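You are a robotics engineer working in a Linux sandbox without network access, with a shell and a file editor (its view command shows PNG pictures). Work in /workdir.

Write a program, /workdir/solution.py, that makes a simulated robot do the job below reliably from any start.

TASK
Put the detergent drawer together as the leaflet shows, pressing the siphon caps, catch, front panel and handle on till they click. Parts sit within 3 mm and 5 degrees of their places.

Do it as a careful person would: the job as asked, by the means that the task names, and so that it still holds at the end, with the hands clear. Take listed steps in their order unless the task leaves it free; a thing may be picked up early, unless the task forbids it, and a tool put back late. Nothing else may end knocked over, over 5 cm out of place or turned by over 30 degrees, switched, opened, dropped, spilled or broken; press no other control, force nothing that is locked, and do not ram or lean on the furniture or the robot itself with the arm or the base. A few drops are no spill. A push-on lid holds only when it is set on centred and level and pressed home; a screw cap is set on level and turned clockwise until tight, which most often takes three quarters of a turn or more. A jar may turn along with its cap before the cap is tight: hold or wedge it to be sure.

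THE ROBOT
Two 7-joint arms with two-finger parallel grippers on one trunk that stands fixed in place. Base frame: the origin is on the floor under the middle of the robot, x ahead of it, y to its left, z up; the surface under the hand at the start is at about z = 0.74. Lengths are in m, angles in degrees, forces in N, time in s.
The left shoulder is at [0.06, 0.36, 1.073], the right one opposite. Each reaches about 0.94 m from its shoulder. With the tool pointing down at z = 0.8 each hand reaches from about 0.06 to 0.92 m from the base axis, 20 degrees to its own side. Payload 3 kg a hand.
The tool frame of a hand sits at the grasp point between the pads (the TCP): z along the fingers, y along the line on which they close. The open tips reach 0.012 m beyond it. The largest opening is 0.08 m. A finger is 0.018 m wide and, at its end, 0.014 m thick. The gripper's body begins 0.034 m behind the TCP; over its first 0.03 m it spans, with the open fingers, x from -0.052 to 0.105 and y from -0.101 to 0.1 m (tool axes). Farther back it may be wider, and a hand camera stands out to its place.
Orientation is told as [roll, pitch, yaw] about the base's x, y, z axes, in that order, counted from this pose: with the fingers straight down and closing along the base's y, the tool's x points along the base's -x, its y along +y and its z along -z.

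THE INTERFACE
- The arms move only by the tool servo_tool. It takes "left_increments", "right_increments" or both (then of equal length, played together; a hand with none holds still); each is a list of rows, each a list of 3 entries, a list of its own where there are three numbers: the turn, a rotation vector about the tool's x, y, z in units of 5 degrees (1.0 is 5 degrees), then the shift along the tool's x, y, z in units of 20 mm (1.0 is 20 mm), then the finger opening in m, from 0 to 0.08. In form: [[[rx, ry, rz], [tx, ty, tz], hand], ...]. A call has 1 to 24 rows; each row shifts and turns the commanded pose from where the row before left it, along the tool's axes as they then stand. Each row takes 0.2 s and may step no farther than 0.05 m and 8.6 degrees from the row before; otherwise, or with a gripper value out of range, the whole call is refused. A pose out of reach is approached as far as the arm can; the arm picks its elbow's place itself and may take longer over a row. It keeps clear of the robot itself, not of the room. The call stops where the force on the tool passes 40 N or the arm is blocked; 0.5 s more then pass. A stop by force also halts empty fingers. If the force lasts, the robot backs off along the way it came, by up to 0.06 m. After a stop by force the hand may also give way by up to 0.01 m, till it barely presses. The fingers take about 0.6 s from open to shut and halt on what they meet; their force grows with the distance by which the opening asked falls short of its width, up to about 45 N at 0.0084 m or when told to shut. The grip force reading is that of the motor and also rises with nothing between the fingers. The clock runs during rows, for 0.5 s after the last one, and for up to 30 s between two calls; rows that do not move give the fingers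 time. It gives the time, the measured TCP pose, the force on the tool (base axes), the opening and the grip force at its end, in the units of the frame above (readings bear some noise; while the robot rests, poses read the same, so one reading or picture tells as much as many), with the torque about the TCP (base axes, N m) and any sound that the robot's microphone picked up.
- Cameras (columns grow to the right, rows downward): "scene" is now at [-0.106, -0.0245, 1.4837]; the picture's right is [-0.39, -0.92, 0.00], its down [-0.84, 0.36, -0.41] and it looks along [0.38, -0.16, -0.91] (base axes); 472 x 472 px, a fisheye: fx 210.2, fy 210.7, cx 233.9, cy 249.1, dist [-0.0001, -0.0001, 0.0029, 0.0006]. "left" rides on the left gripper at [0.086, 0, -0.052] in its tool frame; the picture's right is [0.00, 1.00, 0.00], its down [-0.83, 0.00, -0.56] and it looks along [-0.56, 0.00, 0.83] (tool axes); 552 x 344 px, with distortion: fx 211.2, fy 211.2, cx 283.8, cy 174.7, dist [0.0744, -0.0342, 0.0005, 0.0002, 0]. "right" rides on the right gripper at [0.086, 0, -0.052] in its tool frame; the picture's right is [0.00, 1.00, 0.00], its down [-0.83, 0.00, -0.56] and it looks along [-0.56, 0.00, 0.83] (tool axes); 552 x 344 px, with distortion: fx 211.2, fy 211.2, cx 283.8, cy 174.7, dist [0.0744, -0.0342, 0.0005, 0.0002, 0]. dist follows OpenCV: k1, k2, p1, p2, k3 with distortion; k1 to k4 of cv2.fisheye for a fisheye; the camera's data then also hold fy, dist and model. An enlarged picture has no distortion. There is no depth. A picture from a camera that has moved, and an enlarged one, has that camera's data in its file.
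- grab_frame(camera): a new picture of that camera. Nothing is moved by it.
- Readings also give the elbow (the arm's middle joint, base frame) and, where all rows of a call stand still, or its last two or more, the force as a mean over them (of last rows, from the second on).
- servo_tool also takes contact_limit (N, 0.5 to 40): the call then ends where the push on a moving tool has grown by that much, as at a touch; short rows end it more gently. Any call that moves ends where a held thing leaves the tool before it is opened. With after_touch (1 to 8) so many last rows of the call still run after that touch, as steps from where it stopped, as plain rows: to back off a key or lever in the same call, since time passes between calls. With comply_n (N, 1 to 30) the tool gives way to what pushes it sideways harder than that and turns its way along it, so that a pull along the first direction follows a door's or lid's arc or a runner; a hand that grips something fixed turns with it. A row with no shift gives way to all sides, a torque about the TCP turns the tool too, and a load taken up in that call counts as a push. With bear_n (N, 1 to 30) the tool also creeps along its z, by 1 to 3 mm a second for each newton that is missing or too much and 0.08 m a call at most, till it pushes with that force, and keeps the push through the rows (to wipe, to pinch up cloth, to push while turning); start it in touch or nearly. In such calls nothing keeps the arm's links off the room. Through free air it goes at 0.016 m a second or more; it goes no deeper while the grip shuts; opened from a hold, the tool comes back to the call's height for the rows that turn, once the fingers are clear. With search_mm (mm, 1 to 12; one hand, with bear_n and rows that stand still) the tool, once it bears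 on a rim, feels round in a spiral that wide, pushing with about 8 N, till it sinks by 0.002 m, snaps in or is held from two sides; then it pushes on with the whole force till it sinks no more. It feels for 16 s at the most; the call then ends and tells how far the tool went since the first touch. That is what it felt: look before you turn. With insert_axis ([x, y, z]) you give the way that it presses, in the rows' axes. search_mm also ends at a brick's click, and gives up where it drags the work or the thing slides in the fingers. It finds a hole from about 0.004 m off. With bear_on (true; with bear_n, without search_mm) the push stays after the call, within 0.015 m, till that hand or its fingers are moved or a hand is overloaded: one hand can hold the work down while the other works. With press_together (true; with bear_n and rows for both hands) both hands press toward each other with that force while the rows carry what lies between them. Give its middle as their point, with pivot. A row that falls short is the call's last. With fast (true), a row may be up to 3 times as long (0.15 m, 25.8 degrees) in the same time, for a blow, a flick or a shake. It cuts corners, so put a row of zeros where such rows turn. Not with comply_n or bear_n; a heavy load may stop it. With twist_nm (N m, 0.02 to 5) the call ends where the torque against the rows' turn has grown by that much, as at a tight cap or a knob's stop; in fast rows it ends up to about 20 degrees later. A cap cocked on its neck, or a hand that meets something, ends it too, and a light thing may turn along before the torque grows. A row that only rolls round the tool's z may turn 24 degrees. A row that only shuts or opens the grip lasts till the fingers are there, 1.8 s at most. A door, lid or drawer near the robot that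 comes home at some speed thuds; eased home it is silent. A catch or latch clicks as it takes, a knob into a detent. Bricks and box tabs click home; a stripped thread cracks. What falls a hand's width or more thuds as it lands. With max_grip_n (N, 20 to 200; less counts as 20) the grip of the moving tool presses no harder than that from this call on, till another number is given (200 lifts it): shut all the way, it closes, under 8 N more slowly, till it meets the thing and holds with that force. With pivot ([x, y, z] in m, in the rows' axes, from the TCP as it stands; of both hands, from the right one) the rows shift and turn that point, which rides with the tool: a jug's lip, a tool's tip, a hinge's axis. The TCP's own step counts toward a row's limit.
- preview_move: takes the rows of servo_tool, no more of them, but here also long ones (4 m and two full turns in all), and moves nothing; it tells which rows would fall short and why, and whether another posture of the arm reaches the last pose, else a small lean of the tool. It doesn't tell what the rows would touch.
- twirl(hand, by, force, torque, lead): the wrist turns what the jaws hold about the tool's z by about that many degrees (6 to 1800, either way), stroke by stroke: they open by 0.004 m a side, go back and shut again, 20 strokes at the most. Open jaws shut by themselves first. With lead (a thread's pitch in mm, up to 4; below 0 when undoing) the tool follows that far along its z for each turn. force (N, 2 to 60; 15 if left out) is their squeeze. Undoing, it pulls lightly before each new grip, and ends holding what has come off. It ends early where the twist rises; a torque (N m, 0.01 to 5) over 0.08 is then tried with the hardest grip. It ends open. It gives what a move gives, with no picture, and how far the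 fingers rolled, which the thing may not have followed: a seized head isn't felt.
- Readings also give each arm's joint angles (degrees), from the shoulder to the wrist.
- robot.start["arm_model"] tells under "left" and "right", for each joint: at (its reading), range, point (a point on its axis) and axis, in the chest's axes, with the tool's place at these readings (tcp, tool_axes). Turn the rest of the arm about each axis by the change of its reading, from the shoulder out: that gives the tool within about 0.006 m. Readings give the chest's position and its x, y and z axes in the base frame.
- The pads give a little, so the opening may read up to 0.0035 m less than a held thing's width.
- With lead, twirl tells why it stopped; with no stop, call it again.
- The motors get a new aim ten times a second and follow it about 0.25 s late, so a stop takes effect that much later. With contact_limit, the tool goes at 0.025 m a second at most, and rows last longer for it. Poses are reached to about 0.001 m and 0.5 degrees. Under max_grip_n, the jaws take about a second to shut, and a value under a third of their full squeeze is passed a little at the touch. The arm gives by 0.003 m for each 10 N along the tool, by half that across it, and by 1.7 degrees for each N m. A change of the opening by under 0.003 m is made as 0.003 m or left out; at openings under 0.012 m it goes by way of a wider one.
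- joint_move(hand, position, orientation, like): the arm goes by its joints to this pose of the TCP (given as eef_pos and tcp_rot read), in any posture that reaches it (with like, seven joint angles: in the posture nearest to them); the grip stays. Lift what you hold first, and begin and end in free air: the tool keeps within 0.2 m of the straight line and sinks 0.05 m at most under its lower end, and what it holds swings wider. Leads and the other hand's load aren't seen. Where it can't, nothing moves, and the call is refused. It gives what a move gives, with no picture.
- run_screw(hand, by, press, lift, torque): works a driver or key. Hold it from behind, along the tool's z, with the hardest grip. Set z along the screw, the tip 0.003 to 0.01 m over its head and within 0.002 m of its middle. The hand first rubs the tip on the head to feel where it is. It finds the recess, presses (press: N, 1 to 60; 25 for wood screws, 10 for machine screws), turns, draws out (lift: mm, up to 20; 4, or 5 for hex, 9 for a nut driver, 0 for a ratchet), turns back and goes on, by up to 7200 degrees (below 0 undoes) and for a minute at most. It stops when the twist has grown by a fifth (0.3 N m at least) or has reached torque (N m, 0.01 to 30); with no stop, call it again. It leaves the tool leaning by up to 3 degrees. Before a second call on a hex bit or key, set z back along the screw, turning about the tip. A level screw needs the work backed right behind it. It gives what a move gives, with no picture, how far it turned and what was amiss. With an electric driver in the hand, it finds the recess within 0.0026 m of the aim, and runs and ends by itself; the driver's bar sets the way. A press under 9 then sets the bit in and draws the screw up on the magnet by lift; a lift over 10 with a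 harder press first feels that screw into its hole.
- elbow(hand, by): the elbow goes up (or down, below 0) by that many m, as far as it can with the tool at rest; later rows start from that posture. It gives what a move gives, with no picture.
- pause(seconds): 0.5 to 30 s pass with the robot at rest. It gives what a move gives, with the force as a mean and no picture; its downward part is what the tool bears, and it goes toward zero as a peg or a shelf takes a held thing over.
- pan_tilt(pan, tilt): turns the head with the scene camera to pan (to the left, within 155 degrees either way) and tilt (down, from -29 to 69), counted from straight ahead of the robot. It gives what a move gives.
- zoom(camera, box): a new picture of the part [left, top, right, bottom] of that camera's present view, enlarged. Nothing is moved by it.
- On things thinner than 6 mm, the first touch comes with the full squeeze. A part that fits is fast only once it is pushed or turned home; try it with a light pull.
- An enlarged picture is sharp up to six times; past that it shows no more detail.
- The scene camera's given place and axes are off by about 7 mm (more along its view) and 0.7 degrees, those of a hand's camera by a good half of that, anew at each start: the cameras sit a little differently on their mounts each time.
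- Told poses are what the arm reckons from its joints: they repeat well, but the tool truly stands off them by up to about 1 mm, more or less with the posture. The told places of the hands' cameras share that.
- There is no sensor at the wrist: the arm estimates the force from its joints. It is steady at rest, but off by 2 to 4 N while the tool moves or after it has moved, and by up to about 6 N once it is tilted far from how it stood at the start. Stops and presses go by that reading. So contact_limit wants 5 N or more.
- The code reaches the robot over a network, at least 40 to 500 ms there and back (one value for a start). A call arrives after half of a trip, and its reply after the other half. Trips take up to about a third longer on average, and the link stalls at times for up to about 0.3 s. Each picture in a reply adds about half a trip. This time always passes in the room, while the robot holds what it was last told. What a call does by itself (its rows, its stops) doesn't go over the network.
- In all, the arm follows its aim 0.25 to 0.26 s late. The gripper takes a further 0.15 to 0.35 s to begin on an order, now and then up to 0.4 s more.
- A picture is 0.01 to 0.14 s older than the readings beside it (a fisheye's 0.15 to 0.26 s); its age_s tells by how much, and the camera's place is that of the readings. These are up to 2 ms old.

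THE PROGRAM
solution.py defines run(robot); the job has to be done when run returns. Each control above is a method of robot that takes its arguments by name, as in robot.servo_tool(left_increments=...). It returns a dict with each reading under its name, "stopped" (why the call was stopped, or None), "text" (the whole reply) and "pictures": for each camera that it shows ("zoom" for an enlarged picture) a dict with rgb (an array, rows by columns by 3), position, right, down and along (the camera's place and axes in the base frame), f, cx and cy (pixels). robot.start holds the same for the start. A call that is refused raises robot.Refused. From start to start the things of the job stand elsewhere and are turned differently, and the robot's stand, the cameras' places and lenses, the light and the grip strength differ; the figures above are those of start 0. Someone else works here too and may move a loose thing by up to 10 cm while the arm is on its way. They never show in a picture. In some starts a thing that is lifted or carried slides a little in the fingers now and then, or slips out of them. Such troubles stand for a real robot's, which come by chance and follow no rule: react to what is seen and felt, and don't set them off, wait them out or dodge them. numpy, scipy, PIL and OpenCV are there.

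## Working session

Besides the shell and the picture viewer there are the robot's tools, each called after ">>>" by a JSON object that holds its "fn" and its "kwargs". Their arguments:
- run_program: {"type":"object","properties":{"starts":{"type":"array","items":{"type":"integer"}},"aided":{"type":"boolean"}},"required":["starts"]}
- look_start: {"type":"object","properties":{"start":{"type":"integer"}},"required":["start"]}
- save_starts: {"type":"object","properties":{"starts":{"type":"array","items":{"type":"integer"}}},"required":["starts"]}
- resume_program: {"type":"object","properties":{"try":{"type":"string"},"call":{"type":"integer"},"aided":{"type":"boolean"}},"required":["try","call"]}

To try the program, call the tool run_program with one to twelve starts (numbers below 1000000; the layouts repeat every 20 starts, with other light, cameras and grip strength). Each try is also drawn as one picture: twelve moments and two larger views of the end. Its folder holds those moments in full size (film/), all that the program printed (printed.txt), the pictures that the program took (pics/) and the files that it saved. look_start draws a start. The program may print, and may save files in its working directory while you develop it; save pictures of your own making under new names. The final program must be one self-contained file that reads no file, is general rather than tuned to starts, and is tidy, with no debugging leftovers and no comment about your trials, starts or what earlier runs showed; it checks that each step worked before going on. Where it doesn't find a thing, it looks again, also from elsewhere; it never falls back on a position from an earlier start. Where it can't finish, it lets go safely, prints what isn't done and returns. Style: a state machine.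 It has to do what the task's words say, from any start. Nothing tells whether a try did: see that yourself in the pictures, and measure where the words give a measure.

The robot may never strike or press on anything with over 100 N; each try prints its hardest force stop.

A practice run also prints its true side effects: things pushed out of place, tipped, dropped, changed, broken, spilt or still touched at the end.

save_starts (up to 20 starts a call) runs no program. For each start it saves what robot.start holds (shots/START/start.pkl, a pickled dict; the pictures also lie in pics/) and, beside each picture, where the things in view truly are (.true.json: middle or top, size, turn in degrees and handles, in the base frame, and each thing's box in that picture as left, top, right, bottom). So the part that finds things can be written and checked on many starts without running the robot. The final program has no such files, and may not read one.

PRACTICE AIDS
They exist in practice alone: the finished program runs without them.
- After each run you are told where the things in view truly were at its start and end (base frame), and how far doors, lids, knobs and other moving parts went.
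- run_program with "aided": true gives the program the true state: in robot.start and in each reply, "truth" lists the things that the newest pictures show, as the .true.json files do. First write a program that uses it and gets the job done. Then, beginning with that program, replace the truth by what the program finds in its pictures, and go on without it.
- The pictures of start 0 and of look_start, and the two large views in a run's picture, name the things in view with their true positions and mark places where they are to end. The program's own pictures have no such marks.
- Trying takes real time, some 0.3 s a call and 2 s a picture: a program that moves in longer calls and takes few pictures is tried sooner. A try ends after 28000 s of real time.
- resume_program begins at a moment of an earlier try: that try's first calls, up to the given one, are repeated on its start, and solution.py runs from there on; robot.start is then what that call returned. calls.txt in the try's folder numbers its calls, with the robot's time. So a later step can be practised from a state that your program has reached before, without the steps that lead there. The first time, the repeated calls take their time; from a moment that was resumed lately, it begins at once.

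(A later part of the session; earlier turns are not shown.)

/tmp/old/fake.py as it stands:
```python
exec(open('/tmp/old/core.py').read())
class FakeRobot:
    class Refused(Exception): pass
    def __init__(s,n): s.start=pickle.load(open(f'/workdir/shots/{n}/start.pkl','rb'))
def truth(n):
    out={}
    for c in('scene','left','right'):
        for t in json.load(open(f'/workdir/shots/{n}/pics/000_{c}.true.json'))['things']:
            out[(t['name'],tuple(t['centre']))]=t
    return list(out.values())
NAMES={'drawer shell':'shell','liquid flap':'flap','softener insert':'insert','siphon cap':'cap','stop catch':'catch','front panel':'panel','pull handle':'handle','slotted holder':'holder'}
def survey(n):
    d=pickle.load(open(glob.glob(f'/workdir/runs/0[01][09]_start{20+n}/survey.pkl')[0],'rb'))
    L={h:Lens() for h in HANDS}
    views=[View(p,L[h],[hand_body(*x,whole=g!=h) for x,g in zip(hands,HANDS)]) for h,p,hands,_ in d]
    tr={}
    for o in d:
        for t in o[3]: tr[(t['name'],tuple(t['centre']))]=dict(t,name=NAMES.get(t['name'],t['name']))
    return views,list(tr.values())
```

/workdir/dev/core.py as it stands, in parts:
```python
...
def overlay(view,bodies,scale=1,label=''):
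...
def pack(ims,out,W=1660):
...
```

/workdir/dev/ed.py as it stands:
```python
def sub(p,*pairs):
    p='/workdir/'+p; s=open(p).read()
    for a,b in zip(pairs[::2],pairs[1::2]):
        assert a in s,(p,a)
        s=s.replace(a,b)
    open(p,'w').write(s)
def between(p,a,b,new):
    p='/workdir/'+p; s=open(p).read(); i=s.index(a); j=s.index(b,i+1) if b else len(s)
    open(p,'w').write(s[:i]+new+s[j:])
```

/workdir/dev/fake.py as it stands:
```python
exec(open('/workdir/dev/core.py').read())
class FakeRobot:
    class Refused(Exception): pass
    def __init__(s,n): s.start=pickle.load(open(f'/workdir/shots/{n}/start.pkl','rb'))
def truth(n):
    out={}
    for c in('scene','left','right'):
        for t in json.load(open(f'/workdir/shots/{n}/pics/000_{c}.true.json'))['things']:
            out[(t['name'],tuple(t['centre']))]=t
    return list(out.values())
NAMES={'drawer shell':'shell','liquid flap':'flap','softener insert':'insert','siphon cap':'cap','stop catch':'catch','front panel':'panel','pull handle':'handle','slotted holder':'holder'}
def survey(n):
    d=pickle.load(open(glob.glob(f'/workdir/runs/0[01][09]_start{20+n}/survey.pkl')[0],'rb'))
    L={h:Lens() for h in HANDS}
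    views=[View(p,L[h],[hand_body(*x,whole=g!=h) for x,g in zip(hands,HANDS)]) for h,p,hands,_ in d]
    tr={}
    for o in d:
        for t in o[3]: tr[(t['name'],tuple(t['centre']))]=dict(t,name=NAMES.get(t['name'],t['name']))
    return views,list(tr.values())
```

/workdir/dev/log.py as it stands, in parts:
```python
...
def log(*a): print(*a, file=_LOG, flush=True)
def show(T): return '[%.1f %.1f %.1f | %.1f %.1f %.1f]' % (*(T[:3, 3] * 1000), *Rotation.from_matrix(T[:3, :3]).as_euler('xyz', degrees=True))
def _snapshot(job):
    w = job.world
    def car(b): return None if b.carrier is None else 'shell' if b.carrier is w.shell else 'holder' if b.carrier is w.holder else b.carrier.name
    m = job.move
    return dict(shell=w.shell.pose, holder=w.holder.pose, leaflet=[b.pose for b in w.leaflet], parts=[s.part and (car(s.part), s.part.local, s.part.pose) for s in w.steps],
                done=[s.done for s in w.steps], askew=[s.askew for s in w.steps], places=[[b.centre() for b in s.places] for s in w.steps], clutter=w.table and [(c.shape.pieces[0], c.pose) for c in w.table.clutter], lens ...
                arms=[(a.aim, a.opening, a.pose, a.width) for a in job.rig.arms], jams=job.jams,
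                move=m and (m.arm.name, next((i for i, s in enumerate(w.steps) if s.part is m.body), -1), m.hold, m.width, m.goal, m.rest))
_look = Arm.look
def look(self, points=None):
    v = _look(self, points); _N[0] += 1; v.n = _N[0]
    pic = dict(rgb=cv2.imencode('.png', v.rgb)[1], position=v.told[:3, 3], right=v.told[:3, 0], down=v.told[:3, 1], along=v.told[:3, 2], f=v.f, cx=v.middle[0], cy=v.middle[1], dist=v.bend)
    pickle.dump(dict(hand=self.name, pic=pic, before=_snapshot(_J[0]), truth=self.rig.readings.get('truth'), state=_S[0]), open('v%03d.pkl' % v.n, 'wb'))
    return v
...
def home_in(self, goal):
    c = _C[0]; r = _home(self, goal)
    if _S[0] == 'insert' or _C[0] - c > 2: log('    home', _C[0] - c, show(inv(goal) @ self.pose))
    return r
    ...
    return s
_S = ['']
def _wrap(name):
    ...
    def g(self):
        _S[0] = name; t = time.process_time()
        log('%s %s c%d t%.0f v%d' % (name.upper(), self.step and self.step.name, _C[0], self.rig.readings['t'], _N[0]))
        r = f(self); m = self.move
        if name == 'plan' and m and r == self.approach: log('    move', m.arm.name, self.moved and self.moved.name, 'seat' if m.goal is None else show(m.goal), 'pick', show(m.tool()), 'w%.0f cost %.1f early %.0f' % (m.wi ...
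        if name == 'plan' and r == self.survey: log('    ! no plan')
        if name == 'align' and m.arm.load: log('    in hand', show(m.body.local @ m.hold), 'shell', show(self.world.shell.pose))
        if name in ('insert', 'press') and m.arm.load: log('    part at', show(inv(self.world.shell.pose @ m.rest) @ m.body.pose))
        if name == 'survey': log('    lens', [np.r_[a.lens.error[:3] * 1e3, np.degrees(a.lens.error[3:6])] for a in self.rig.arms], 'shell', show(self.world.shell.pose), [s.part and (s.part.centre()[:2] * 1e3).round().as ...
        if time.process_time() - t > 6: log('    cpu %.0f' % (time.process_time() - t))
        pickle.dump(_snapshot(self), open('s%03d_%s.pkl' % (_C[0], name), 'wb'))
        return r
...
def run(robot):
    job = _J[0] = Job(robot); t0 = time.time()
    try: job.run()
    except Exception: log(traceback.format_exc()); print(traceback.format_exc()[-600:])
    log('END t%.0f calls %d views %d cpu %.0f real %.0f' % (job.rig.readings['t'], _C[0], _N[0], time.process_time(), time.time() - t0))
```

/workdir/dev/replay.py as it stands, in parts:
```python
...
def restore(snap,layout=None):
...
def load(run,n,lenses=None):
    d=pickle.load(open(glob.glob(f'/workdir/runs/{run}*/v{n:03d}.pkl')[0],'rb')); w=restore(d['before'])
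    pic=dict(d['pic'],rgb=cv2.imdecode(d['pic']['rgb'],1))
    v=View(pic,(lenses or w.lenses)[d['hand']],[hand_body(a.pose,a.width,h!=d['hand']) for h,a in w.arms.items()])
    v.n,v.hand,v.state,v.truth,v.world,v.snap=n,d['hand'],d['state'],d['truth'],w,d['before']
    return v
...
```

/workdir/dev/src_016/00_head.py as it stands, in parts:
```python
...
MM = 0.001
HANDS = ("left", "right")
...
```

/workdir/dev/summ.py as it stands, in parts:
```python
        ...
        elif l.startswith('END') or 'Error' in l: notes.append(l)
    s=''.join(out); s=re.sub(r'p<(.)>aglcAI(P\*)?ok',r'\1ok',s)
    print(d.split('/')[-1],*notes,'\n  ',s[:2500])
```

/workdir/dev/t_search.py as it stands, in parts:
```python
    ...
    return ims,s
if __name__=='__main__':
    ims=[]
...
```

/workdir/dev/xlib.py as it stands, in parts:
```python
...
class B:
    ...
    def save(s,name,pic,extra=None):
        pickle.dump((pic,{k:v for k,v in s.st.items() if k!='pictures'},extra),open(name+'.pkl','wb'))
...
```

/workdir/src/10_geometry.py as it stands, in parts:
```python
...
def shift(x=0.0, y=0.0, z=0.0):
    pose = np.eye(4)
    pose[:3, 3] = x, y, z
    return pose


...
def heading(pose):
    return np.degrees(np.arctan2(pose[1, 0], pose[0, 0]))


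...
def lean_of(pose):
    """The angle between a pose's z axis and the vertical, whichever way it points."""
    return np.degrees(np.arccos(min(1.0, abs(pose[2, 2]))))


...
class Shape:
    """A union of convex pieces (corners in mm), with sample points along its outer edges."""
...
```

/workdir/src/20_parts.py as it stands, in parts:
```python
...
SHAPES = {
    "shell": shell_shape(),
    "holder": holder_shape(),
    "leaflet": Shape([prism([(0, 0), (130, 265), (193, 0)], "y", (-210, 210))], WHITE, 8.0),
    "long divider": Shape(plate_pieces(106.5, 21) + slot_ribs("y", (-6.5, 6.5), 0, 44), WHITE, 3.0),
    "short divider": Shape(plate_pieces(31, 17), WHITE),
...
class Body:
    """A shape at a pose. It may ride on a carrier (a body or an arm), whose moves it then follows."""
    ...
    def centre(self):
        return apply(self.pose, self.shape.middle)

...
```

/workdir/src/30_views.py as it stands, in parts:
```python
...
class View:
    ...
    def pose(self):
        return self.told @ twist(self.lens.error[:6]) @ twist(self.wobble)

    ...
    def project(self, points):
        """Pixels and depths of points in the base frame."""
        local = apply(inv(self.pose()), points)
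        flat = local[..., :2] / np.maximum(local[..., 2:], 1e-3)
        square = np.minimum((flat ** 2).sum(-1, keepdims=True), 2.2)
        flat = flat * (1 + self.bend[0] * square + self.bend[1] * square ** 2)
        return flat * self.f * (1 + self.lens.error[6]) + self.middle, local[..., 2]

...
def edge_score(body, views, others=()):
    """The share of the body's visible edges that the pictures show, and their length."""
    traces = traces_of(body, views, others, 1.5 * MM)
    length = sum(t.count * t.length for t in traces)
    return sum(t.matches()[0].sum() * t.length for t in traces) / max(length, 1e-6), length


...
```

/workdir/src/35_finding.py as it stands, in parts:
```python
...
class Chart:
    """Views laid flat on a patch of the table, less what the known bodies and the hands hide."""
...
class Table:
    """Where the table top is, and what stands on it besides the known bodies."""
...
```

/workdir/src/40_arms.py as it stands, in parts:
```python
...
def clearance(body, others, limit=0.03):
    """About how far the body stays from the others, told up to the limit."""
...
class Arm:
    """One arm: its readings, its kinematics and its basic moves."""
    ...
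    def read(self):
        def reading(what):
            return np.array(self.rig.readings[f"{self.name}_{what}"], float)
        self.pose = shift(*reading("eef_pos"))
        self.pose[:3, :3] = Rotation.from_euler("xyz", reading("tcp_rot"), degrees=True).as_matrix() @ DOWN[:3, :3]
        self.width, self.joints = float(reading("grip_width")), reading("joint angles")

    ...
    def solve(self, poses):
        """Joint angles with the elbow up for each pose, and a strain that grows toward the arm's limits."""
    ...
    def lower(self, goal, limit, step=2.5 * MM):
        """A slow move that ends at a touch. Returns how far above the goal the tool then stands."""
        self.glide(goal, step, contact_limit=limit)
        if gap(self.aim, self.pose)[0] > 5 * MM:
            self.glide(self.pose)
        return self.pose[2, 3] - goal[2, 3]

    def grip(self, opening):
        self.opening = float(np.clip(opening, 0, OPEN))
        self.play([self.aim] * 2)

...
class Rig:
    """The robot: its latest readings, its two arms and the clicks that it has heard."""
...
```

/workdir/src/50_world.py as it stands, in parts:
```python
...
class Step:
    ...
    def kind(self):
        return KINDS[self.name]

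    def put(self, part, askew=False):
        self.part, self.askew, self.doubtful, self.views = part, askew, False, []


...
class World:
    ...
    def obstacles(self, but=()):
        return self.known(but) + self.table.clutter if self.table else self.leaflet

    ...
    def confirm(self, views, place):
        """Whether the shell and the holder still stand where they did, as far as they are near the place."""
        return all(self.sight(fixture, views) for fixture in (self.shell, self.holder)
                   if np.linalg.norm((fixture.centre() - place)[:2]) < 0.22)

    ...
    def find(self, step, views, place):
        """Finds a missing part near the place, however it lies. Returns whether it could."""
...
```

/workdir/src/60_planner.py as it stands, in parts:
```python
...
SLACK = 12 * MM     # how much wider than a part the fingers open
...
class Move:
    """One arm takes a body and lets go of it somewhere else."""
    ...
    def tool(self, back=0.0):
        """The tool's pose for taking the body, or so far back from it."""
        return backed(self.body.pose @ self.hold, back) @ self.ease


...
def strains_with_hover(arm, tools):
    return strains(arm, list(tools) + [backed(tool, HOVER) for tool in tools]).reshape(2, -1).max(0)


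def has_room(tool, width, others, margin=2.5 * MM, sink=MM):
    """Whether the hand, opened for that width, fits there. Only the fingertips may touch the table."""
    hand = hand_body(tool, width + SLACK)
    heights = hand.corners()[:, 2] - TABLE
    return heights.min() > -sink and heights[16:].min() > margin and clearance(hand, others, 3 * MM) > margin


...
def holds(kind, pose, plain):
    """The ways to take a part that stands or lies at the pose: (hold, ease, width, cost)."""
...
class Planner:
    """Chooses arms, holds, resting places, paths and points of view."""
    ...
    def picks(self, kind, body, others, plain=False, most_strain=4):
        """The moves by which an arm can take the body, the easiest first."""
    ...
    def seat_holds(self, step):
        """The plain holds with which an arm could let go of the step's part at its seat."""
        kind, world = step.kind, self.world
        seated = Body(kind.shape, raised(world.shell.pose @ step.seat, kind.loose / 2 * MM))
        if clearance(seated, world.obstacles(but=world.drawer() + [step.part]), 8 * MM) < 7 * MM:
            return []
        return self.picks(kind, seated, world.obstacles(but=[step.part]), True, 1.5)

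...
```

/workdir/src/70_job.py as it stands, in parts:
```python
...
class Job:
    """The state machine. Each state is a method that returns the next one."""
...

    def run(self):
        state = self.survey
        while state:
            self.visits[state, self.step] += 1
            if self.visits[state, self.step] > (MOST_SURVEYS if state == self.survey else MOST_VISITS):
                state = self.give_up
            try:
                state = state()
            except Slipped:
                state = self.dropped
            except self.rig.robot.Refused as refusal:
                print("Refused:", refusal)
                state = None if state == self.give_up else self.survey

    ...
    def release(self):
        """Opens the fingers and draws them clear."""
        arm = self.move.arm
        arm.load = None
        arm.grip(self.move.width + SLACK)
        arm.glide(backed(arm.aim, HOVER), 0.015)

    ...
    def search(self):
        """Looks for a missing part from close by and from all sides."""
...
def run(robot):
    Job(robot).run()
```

View /tmp/o.png

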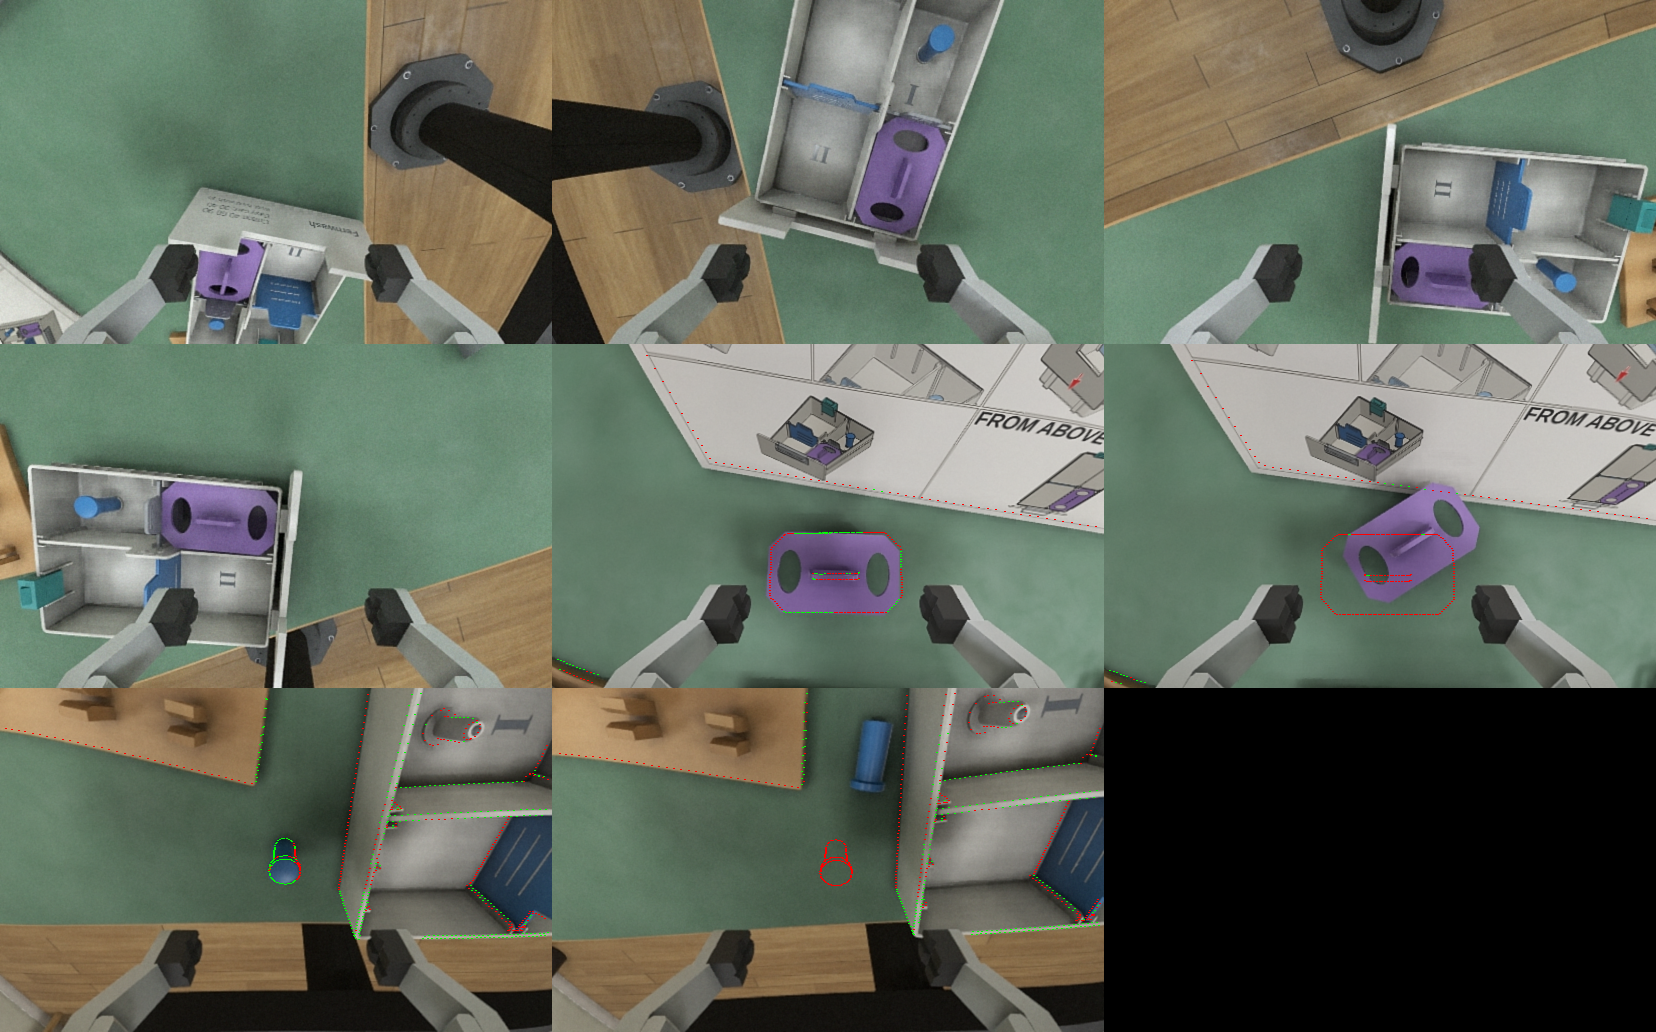

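```bash
cd /workdir && ls runs/017_start77 | head -30; ls runs/017_start77/pics | head -5; ls runs/017_start77/pics | wc -l; sed -n '120,131p' runs/017_start77/calls.txt | cut -c1-400; echo;  sed -n '100,110p' runs/017_start79/calls.txt | cut -c1-400
```

```text
calls.txt
film
film.png
log.txt
pics
printed.txt
s019_plan.pkl
s019_survey.pkl
s021_approach.pkl
s025_grasp.pkl
s026_lift.pkl
s029_carry.pkl
s033_align.pkl
s035_insert.pkl
s035_press.pkl
s037_let_go.pkl
s039_check.pkl
s039_plan.pkl
s041_approach.pkl
s044_grasp.pkl
s045_lift.pkl
s046_carry.pkl
s050_align.pkl
s053_insert.pkl
s053_press.pkl
s055_let_go.pkl
s057_check.pkl
s057_plan.pkl
s059_approach.pkl
s062_grasp.pkl
000_left.json
000_left.png
000_right.json
000_right.png
000_scene.json
124
120 224.5 s servo_tool
121 229.9 s servo_tool
122 231.6 s servo_tool
123 231.7 s grab_frame
124 233.3 s servo_tool
125 234.1 s servo_tool
126 236.7 s servo_tool
127 238.5 s servo_tool
128 240.1 s servo_tool
129 241.5 s servo_tool
130 242.7 s servo_tool
131 242.8 s grab_frame

100 225.5 s servo_tool
101 227.2 s servo_tool
102 227.5 s grab_frame
103 229.7 s servo_tool
104 230.7 s servo_tool
105 233.6 s servo_tool
106 235.4 s servo_tool
107 237.1 s servo_tool
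108 238.7 s servo_tool
109 240.4 s servo_tool
110 240.8 s grab_frame
```

```bash
cd /workdir && cat > /tmp/e.py <<'E'
exec(open('/workdir/dev/ed.py').read())
sub('dev/log.py',"move=m and (m.arm.name, next((i for i, s in enumerate(w.steps) if s.part is m.body), -1), m.hold, m.width, m.goal, m.rest))",
 "move=m and (m.arm.name, next((i for i, s in enumerate(w.steps) if s.part is m.body), -1), m.hold, m.width, m.goal, m.rest, m.ease, m.early))",
 "        pickle.dump(_snapshot(self), open(","        if name == 'survey' and self.world.table: pickle.dump(self.world.table.to_edge, open('table.pkl', 'wb'))\n        if name == 'grasp' and r == self.approach: log('    ! missed w%.1f' % (_W[0] * 1e3))\n        pickle.dump(dict(_snapshot(self), next=r and r.__name__), open(",
 "_S = ['']","_S = ['']; _W = [0]\n_grip = Arm.grip\ndef grip(self, opening):\n    _grip(self, opening)\n    if opening == 0: _W[0] = self.width; log('    shut w%.1f' % (self.width * 1e3))\nArm.grip = grip")
sub('dev/summ.py',r"s=re.sub(r'p<(.)>aglcAI(P\*)?ok',r'\1ok',s)",r"s=re.sub(r'p<(.)>aglcAI(P\*?ok|oU\*)',r'\1ok',s); s=s.replace('aglcD','D')")
open('/workdir/dev/resume.py','w').write('''

# ======== practice only: goes on from a snapshot of an earlier try (dev/resume_at.txt: "RUN SNAPSHOT [STATE]")
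import glob
def restore_job(robot, run, snap):
    folder = glob.glob('/workdir/runs/' + run + '*')[0]; d = pickle.load(open(glob.glob(folder + '/' + snap + '*.pkl')[0], 'rb'))
    first = pickle.load(open('/workdir/shots/%d/start.pkl' % (int(re.search(r'start(\\d+)', folder)[1]) % 20), 'rb'))
    class R:
        Refused = robot.Refused; start = {**first, **robot.start}
        def __getattr__(s, k): return getattr(robot, k)
    job = _J[0] = Job(R()); w = job.world; job.calibrated = True; _C[0] = d['call']; job.jams = d['jams']; job.clicks = -d['clicks']
    w.shell.pose, w.holder.pose, w.leaflet = d['shell'], d['holder'], [Body(SHAPES['leaflet'], p) for p in d['leaflet']]
    w.table = t = Table.__new__(Table); t.chart = Chart([])
    files = glob.glob(folder + '/table.pkl')
    t.to_edge = pickle.load(open(files[0], 'rb')) if files else np.load('/workdir/dev/worlds/edge%d.npy' % (int(re.search(r'start(\\d+)', folder)[1]) % 20))
    t.clutter = [Body(Shape([p / MM], step=8.0), pose) for p, pose in d['clutter']]
    arms = dict(zip(HANDS, job.rig.arms)); car = {None: None, 'shell': w.shell, 'holder': w.holder, **arms}
    for a, l, s in zip(job.rig.arms, d['lens'], d['arms']): a.lens.error, a.lens.cast = l; a.aim, a.opening = s[:2]
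    for s, p, done, askew, places in zip(w.steps, d['parts'], d['done'], d['askew'], d['places']):
        s.put(p and Body(s.kind.shape, p[1], car[p[0]]), askew); s.done = done
        s.places = [Body(s.kind.shape, shift(*(c - s.kind.shape.middle))) for c in places]
        if p and p[0] in arms: arms[p[0]].load = s.part
    if m := d['move']:
        m = tuple(m) + (np.eye(4), 0.0)[len(m) - 6:]
        job.move = Move(arms[m[0]], w.steps[m[1]].part if m[1] >= 0 else w.shell, m[2], m[6], m[3], 0, m[4], m[5], m[7])
    return job, d.get('next')
def run(robot):
    words = open('/workdir/dev/resume_at.txt').read().split(); t0 = time.time()
    job, state = restore_job(robot, *words[:2]); state = words[2] if len(words) > 2 else state
    try:
        if state == 'test': exec(open('/workdir/dev/resume_test.py').read(), globals(), dict(job=job))
        else: job.run(getattr(job, state))
    except Exception: log(traceback.format_exc()); print(traceback.format_exc()[-600:])
    log('END t%.0f calls %d views %d cpu %.0f real %.0f' % (job.rig.readings['t'], _C[0], _N[0], time.process_time(), time.time() - t0))
''')
sub('src/70_job.py','''    def run(self):
        state = self.survey
''','''    def run(self, state):
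''','    Job(robot).run()','    job = Job(robot)\n    job.run(job.survey)')
sub('dev/log.py','try: job.run()','try: job.run(job.survey)')
E
python3 /tmp/e.py; python3 - <<'E'
exec(open('/workdir/dev/fake.py').read())
for n in range(20): np.save(f'/workdir/dev/worlds/edge{n}.npy',pickle.load(open(f'/workdir/dev/worlds/{n}.pkl','rb'))['table'].to_edge)
E
cat > dev/resume_test.py <<'E'
move=job.move; arm=move.arm
def T():
    v=arm.look(); print(round(job.rig.readings['t'],1),show(arm.pose),'w%.1f'%(arm.width*1e3),[(t['name'],t['centre'],t['yaw'],t['tilt']) for t in job.rig.readings['truth'] if np.linalg.norm(np.array(t['centre'])-arm.pose[:3,3])<0.13 and t['size'][1]<0.11])
global _T
_T=(arm,job)
def T():
    arm,job=_T
    v=arm.look(); P=arm.pose[:3,3]
    print(round(job.rig.readings['t'],1),show(arm.pose),'w%.1f'%(arm.width*1e3),[(t['name'],t['centre'],t['yaw'],t['tilt']) for t in job.rig.readings['truth'] if 'cap' in t['name'] or 'insert' in t['name']])
arm.opening = move.width + SLACK
arm.home_in(move.tool(0.045)); T()
arm.lower(move.tool(), 8, 5 * MM); T()
arm.grip(0); T()
job.release(); T()
E
echo "017_start79 s102_approach test" > dev/resume_at.txt; ls runs/017_start79/s10*; python3 dev/build.py dev/log.py dev/resume.py
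```

```text
runs/017_start79/s102_approach.pkl
runs/017_start79/s108_grasp.pkl
2224 lines
```

>>> {"fn": "resume_program", "kwargs": {"try": "017_start79", "call": 102, "aided": true}}

```text
start 79: the program ran to its end; ended at 241 s after 10 calls; force stops 0; side effects: none; picture: runs/018_start79/film.png
truly, at the start (base frame, m): drawer shell middle [0.557, -0.01, 0.765], turned 2.0 degrees; long divider middle [0.674, 0.263, 0.781], turned -12.0 degrees; short divider middle [0.608, 0.218, 0.781], turned -102.0 degrees; liquid flap middle [0.633, 0.331, 0.781], turned -102.0 degrees; softener insert middle [0.76, -0.195, 0.77], turned -50.0 degrees; siphon cap middle [0.589, -0.21, 0.749], turned 106.0 degrees; siphon cap middle [0.539, -0.165, 0.756], turned -96.0 degrees; stop catch middle [0.68, -0.284, 0.755], turned -119.0 degrees; front panel middle [0.731, 0.25, 0.788], turned -102.0 degrees; pull handle middle [0.619, -0.407, 0.754], turned -103.0 degrees; slotted holder middle [0.674, 0.263, 0.757], turned -102.0 degrees
truly, at the end (base frame, m): drawer shell middle [0.557, -0.011, 0.765], turned 2.0 degrees; long divider middle [0.569, -0.007, 0.775], turned 2.0 degrees; short divider middle [0.603, -0.005, 0.775], turned -178.0 degrees; liquid flap middle [0.525, -0.009, 0.775], turned 2.0 degrees; softener insert middle [0.76, -0.195, 0.77], turned -50.0 degrees; siphon cap middle [0.59, 0.13, 0.749], turned 98.0 degrees; siphon cap middle [0.539, -0.165, 0.756], turned -96.0 degrees; stop catch middle [0.68, -0.284, 0.755], turned -119.0 degrees; front panel middle [0.73, 0.25, 0.788], turned -103.0 degrees; pull handle middle [0.619, -0.407, 0.754], turned -103.0 degrees; slotted holder middle [0.673, 0.263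, 0.757], turned -103.0 degrees
230.4 [519.8 150.4 818.2 | -179.9 -0.3 -4.6] w32.7 [('softener insert', [0.76, -0.195, 0.77], -50.0, 0), ('siphon cap', [0.59, 0.13, 0.749], 98.0, 85), ('siphon cap', [0.539, -0.165, 0.756], -96.0, 0)]
233.9 [520.1 150.7 773.2 | -179.9 -0.3 -4.5] w32.7 [('softener insert', [0.76, -0.195, 0.77], -50.0, 0), ('siphon cap', [0.59, 0.13, 0.749], 98.0, 85), ('siphon cap', [0.539, -0.165, 0.756], -96.0, 0)]
236.2 [520.1 150.6 773.3 | -179.9 -0.3 -4.5] w0.0 [('softener insert', [0.76, -0.195, 0.77], -50.0, 0), ('siphon cap', [0.59, 0.13, 0.749], 98.0, 85), ('siphon cap', [0.539, -0.165, 0.756], -96.0, 0)]
240.1 [519.9 150.7 833.4 | -179.9 -0.3 -4.5] w33.0 [('softener insert', [0.76, -0.195, 0.77], -50.0, 0), ('siphon cap', [0.59, 0.13, 0.749], 98.0, 85), ('siphon cap', [0.539, -0.165, 0.756], -96.0, 0)]
```

```bash
cd /workdir && cat >> dev/replay.py <<'E'
def offline(run,snap):
    """world + planner from a state snapshot"""
    folder=glob.glob('/workdir/runs/'+run+'*')[0]; d=pickle.load(open(sorted(glob.glob(folder+'/'+snap+'*.pkl'))[0],'rb')); n=int(re.search(r'start(\d+)',folder)[1])%20
    w=restore(d); w.table=t=Table.__new__(Table); t.chart=Chart([]); t.to_edge=np.load(f'/workdir/dev/worlds/edge{n}.npy')
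    t.clutter=[Body(Shape([p/MM],step=8.0),pose) for p,pose in d.get('clutter') or []]
    rig=Rig(FakeRobot(n))
    for a,s in zip(rig.arms,d['arms']): a.aim=a.pose=s[0]
    return w,Planner(rig,w)
E
cat > /tmp/a.py <<'E'
exec(open('/workdir/dev/replay.py').read())
w,P=offline('017_start77','s140_survey'); s=w.steps[5]; b=s.part; others=w.obstacles(but=[b])
print(show(b.pose),show(w.leaflet[0].pose),[show(c.pose) for c in w.table.clutter], clearance(b,w.leaflet))
ways=list(holds(s.kind,b.pose,False)); tools=[b.pose@h@e for h,e,_,_ in ways]
for arm in P.rig.arms:
    st=strains_with_hover(arm,tools); j=arm.solve(tools)[0]
    for i in np.argsort(st)[:14]: print(arm.name,'%.1f'%st[i],ways[i][2],'lean %.0f'%lean_of(tools[i]),show(tools[i]),has_room(tools[i],ways[i][2],others+[b]),has_room(tools[i],ways[i][2],[b]),j[i].round())
print(len(P.picks(s.kind,b,others)), len(P.seat_holds(s)))
E
python3 /tmp/a.py
```

```text
[890.4 4.7 740.0 | 0.00 0.00 40.00] [940.0 -48.0 740.0 | 0.00 0.00 0.00] [] 0.005896169268929486
left inf 0.004 lean 53 [892.1 2.6 799.6 | 180.00 52.50 -50.00] False True [  34.   99.   -1.   30. -146.  104. -209.]
left inf 0.004 lean 53 [892.1 2.6 799.6 | 180.00 -52.50 130.00] False True [  28.   99.   -2.   30. -164.  118. -190.]
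left inf 0.004 lean 45 [892.0 2.8 800.0 | 180.00 45.00 -50.00] False True [  34.   99.   -2.   30. -150.  113. -209.]
left inf 0.004 lean 45 [892.0 2.8 800.0 | 180.00 -45.00 130.00] False True [  28.   99.   -2.   30. -164.  128. -191.]
left inf 0.004 lean 38 [891.7 3.1 800.3 | 180.00 37.50 -50.00] False True [  33.   99.   -2.   30. -153.  124. -209.]
left inf 0.004 lean 38 [891.7 3.1 800.3 | 180.00 -37.50 130.00] False True [  28.   99.   -2.   30. -164.  139. -193.]
left inf 0.004 lean 30 [891.5 3.4 800.5 | 180.00 30.00 -50.00] False True [  33.   99.   -2.   30. -155.  141. -209.]
left inf 0.004 lean 30 [891.5 3.4 800.5 | 180.00 -30.00 130.00] False True [  29.   99.   -2.   30. -164.  154. -193.]
left inf 0.004 lean 23 [891.2 3.7 800.7 | 180.00 22.50 -50.00] False True [  34.   99.   -2.   30. -147.  162. -209.]
left inf 0.004 lean 23 [891.2 3.7 800.7 | 180.00 -22.50 130.00] False True [  32.   99.   -2.   30. -150.  173. -176.]
left inf 0.004 lean 15 [890.9 4.0 800.9 | 180.00 15.00 -50.00] False True [  36.   99.   -1.   30.  -96.  178. -209.]
left inf 0.004 lean 15 [890.9 4.0 800.9 | 180.00 -15.00 130.00] False True [  34.   99.   -1.   30.  -95.  179. -125.]
left inf 0.004 lean 8 [890.7 4.4 801.0 | 180.00 7.50 -50.00] False True [  26.   99.   -0.   30.  -15.  173. -209.]
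left inf 0.004 lean 8 [890.7 4.4 801.0 | 180.00 -7.50 130.00] False True [ 26.  99.  -0.  30. -14. 173. -41.]
right 10.0 0.064 lean 37 [867.0 -14.9 762.8 | -180.00 37.50 -140.00] False False [ 23.  83.   1.  41.  26.  22. -39.]
right 12.7 0.064 lean 45 [866.7 -15.1 762.5 | -180.00 45.00 -140.00] False False [ 24.  82.   2.  44.  44.  14. -56.]
right 13.6 0.064 lean 52 [866.5 -15.3 762.1 | -180.00 52.50 -140.00] False False [ 24.  84.   4.  41.  67.  11. -79.]
right inf 0.004 lean 53 [892.1 2.6 799.6 | 180.00 52.50 -50.00] False True [ 11.  99.   2.  30. 115. 124.   3.]
right inf 0.004 lean 38 [891.7 3.1 800.3 | 180.00 37.50 -50.00] False True [ 11.  99.   2.  30. 111. 144.   1.]
right inf 0.004 lean 53 [892.1 2.6 799.6 | 180.00 -52.50 130.00] False True [ 10.  99.   2.  30. 109. 123. 119.]
right inf 0.004 lean 45 [892.0 2.8 800.0 | 180.00 45.00 -50.00] False True [ 11.  99.   2.  30. 114. 133.   3.]
right inf 0.004 lean 45 [892.0 2.8 800.0 | 180.00 -45.00 130.00] False True [ 10.  99.   2.  30. 108. 131. 119.]
right inf 0.004 lean 23 [891.2 3.7 800.7 | 180.00 22.50 -50.00] False True [ 11.  99.   2.  30.  75. 163. -33.]
right inf 0.004 lean 23 [891.2 3.7 800.7 | 180.00 -22.50 130.00] False True [ 11.  99.   2.  30.  75. 162. 119.]
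right inf 0.004 lean 15 [890.9 4.0 800.9 | 180.00 15.00 -50.00] False True [ 16.  99.   1.  30.  37. 160. -72.]
right inf 0.004 lean 15 [890.9 4.0 800.9 | 180.00 -15.00 130.00] False True [ 16.  99.   1.  30.  37. 160. 109.]
right inf 0.004 lean 8 [890.7 4.4 801.0 | 180.00 7.50 -50.00] False True [ 21.  99.   0.  30.  11. 143. -98.]
right inf 0.004 lean 38 [891.7 3.1 800.3 | 180.00 -37.50 130.00] False True [ 10.  99.   2.  30. 106. 142. 119.]
0 11
```

```bash
cd /workdir && cat > dev/t_lost.py <<'E'
"""usage: t_lost.py RUNPREFIX [index...]  replays logged finds"""
exec(open('/workdir/dev/replay.py').read())
import ast
def cases(prefix):
    for f in sorted(glob.glob('/workdir/runs/'+prefix+'*/log.txt')):
        for l in open(f):
            m=re.match(r'    find (.*?) (\[[\d, ]*\]) \[(.*?)\] (.*) truth (.*)',l)
            if m: yield f.split('/')[-2],m[1],ast.literal_eval(m[2]),np.array([float(x) for x in m[3].split()])*MM,ast.literal_eval(m[5])
def setup(run,name,ns,place):
    views=[load(run,n) for n in ns]; w=views[-1].world; n=int(re.search(r'start(\d+)',run)[1])%20
    for v in views: v.lens=w.lenses[v.hand]
    w.table=t=Table.__new__(Table); t.chart=Chart([]); t.to_edge=np.load(f'/workdir/dev/worlds/edge{n}.npy'); t.clutter=[]
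    step=[s for s in w.steps if s.name==name and s.part is None and not s.done][0]
    w.confirm(views,place)
    return w,step,views
def pictures(views,bodies,centre,size=(330,250),label=''):
    out=[]
    for v in views:
        px,d=v.project(centre[None]); im=cv2.getRectSubPix(overlay(v,bodies,1.5),size,tuple(map(float,px[0]*1.5))); cv2.putText(im,label,(3,12),0,0.45,(255,255,0),1); out.append(im); label=''
    return out
if __name__=='__main__':
    ims=[]; _support=support; verbose='-v' in sys.argv; args=[a for a in sys.argv[2:] if a!='-v']
    def support(body,views,others=()):
        r=_support(body,views,others)
        if verbose: print('     %6.0f %.2f clr %.1f'%(r*1e3,edge_score(body,views,others)[0],clearance(body,others)*1e3),show(body.pose),(body.centre()*1e3).round())
        return r
    for i,(run,name,ns,place,tr) in enumerate(cases(sys.argv[1])):
        if args and str(i) not in args: continue
        w,step,views=setup(run,name,ns,place); t=time.time(); ok=w.find(step,views,place)
        if ok:
            c=step.part.centre(); T=min(tr,key=lambda t:np.linalg.norm(c-t[0])) if tr else None; tilt=np.degrees(np.arccos(step.part.pose[2,2]))
            print(i,run,name,'seat' if step.part.carrier else 'askew' if step.askew else 'level','off %s tilt %.0f yaw %.0f'%(T and ((c-T[0])*1e3).round(),tilt,heading(step.part.pose)),T,'%.0fs'%(time.time()-t),flush=True)
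        else: print(i,run,name,'NOT FOUND',tr,place,flush=True)
        ims+=pictures(views[:4],[step.part] if ok else [],step.part.centre() if ok else place,label='%d %s'%(i,name))
    pack(ims,'/tmp/o.png',1330)
E
python3 dev/t_lost.py 017 -v
```

```text
        854 0.51 clr 0.8 [573.0 -186.9 744.3 | 0.27 0.01 155.34] [ 572. -190.  782.]
        478 0.42 clr 0.0 [548.0 -175.2 744.5 | -0.23 0.26 -24.80] [ 550. -172.  782.]
        269 0.33 clr -2.4 [566.7 -183.3 829.1 | -179.27 8.12 155.59] [ 573. -183.  791.]
        315 0.32 clr 0.7 [535.0 -169.7 745.0 | 0.67 -0.40 155.36] [ 534. -173.  783.]
        186 0.32 clr 0.2 [536.8 -169.7 819.9 | -179.61 0.13 155.29] [ 538. -167.  782.]
0 017_start71 panel askew off [-3. -7.  1.] tilt 0 yaw 155 ([0.575, -0.183, 0.781], -25.0, 0) 5s
```

```bash
cd /workdir && for r in 68:88 69:95 74:101 76:104 78:113; do grep -A6 "^SET_DOWN cap c${r#*:} " runs/017_start${r%:*}/log.txt | cut -c1-150; done; cat > /tmp/a.py <<'E'
exec(open('/workdir/dev/replay.py').read())
ims=[]
for run,n in (('017_start68',25),('017_start69',25),('017_start74',31),('017_start76',27),('017_start78',32),('017_start68',44)):
    v=load(run,n); b=[s.part for s in v.world.steps if isinstance(s.part.carrier,FakeArm)]; ims.append(overlay(v,b)); print([(t['name'],t['centre'],t['yaw'],t['tilt']) for t in v.truth if np.linalg.norm(t['centre']-b[0].centre())<0.05], b[0].centre()*1e3)
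pack(ims,'/tmp/o.png')
E
python3 /tmp/a.py
```

```text
SET_DOWN cap c88 t206 v24
    fit cap [25] 0.57 [0.3 0.7 0.6 | 0.7 0.1 0.0]
    fit cap [25] 0.61 [0.3 -2.0 2.3 | -3.0 0.1 0.0]
    fit cap [25] 0.50 [0.3 -5.3 6.2 | -5.3 0.1 0.0]
    c91 r servo {'contact_limit': 6} z15.3 F [0.8 0.  1.1] w15.0 
PLAN cap c93 t214 v25
    move right cap [550.0 -570.0 740.0 | 0.0 0.0 150.0] pick [550.0 -585.5 757.3 | 180.0 -47.5 90.0] w21 cost 5.6 early 0
SET_DOWN cap c95 t231 v24
    fit cap [25] 0.62 [-0.0 -0.1 0.2 | 0.1 0.2 0.0]
    fit cap [25] 0.62 [-0.0 0.1 0.2 | 1.4 0.2 0.0]
    fit cap [25] 0.43 [0.6 -10.4 -2.2 | 8.1 -0.2 0.1]
    c98 r servo {'contact_limit': 6} z34.8 F [-0.2 -0.1  2.8] w19.6 stopped in row 11 : 
PLAN cap c100 t240 v25
    move right cap seat pick [610.0 -300.0 773.0 | -180.0 0.0 -150.0] w21 cost 0.2 early 0
SET_DOWN cap c101 t181 v30
    fit cap [31] 0.23 [0.2 -0.3 0.3 | -0.0 0.0 0.1]
    fit cap [31] 0.24 [1.2 -1.7 0.3 | 0.0 -0.0 1.1]
    fit cap [31] 0.26 [6.5 -9.8 0.1 | -0.0 0.1 12.3]
    c105 l servo {'contact_limit': 6} z19.8 F [-1.6 -0.3  2.6] w32.3 stopped in row 11 : 
PLAN cap c107 t188 v31
    move left cap [640.0 510.0 740.0 | 0.0 0.0 0.0] pick [627.2 517.4 757.5 | 180.0 32.5 150.0] w21 cost 5.9 early 0
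SET_DOWN cap c104 t208 v26
    fit cap [27] 0.57 [0.5 -0.7 -0.0 | -0.6 -0.4 0.1]
    fit cap [27] 0.58 [0.5 -1.0 -0.0 | -1.4 -0.4 0.1]
    fit cap [27] 0.38 [1.1 -11.9 0.4 | -3.5 -0.5 0.2]
    c107 r servo {'contact_limit': 6} z36.0 F [-1.4 -0.4  1.2] w19.7 stopped in row 11 : 
PLAN cap c109 t215 v27
    move right cap seat pick [550.0 -120.0 773.0 | -180.0 0.0 120.0] w21 cost 0.3 early 0
SET_DOWN cap c113 t240 v31
    fit cap [32] 0.78 [-0.2 0.8 -0.6 | 0.3 0.0 -0.0]
    fit cap [32] 0.73 [-0.1 1.8 -1.4 | 2.1 -0.0 -0.0]
    fit cap [32] 0.69 [-0.1 4.6 -1.5 | 7.4 -0.0 -0.0]
    c116 r servo {'contact_limit': 6} z32.4 F [-0.3 -0.3 -0.2] w19.5 
PLAN cap c118 t246 v32
    move right cap seat pick [640.0 -300.0 773.0 | -180.0 0.0 -90.0] w21 cost 0.2 early 0
[('siphon cap', [0.55, -0.569, 0.785], 81.0, 85)] [ 549.63 -569.41  784.72]
[('siphon cap', [0.611, -0.301, 0.792], -89.0, 5)] [ 611.19 -300.39  792.82]
[('siphon cap', [0.64, 0.513, 0.782], 52.0, 85)] [639.75 510.31 783.63]
[('siphon cap', [0.55, -0.121, 0.791], -125.0, 11)] [ 550.06 -120.22  792.16]
[('siphon cap', [0.64, -0.3, 0.792], 101.0, 0)] [ 639.79 -299.84  791.63]
[('stop catch', [0.549, -0.06, 0.791], -180.0, 10)] [549.33 -59.07 791.37]
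```

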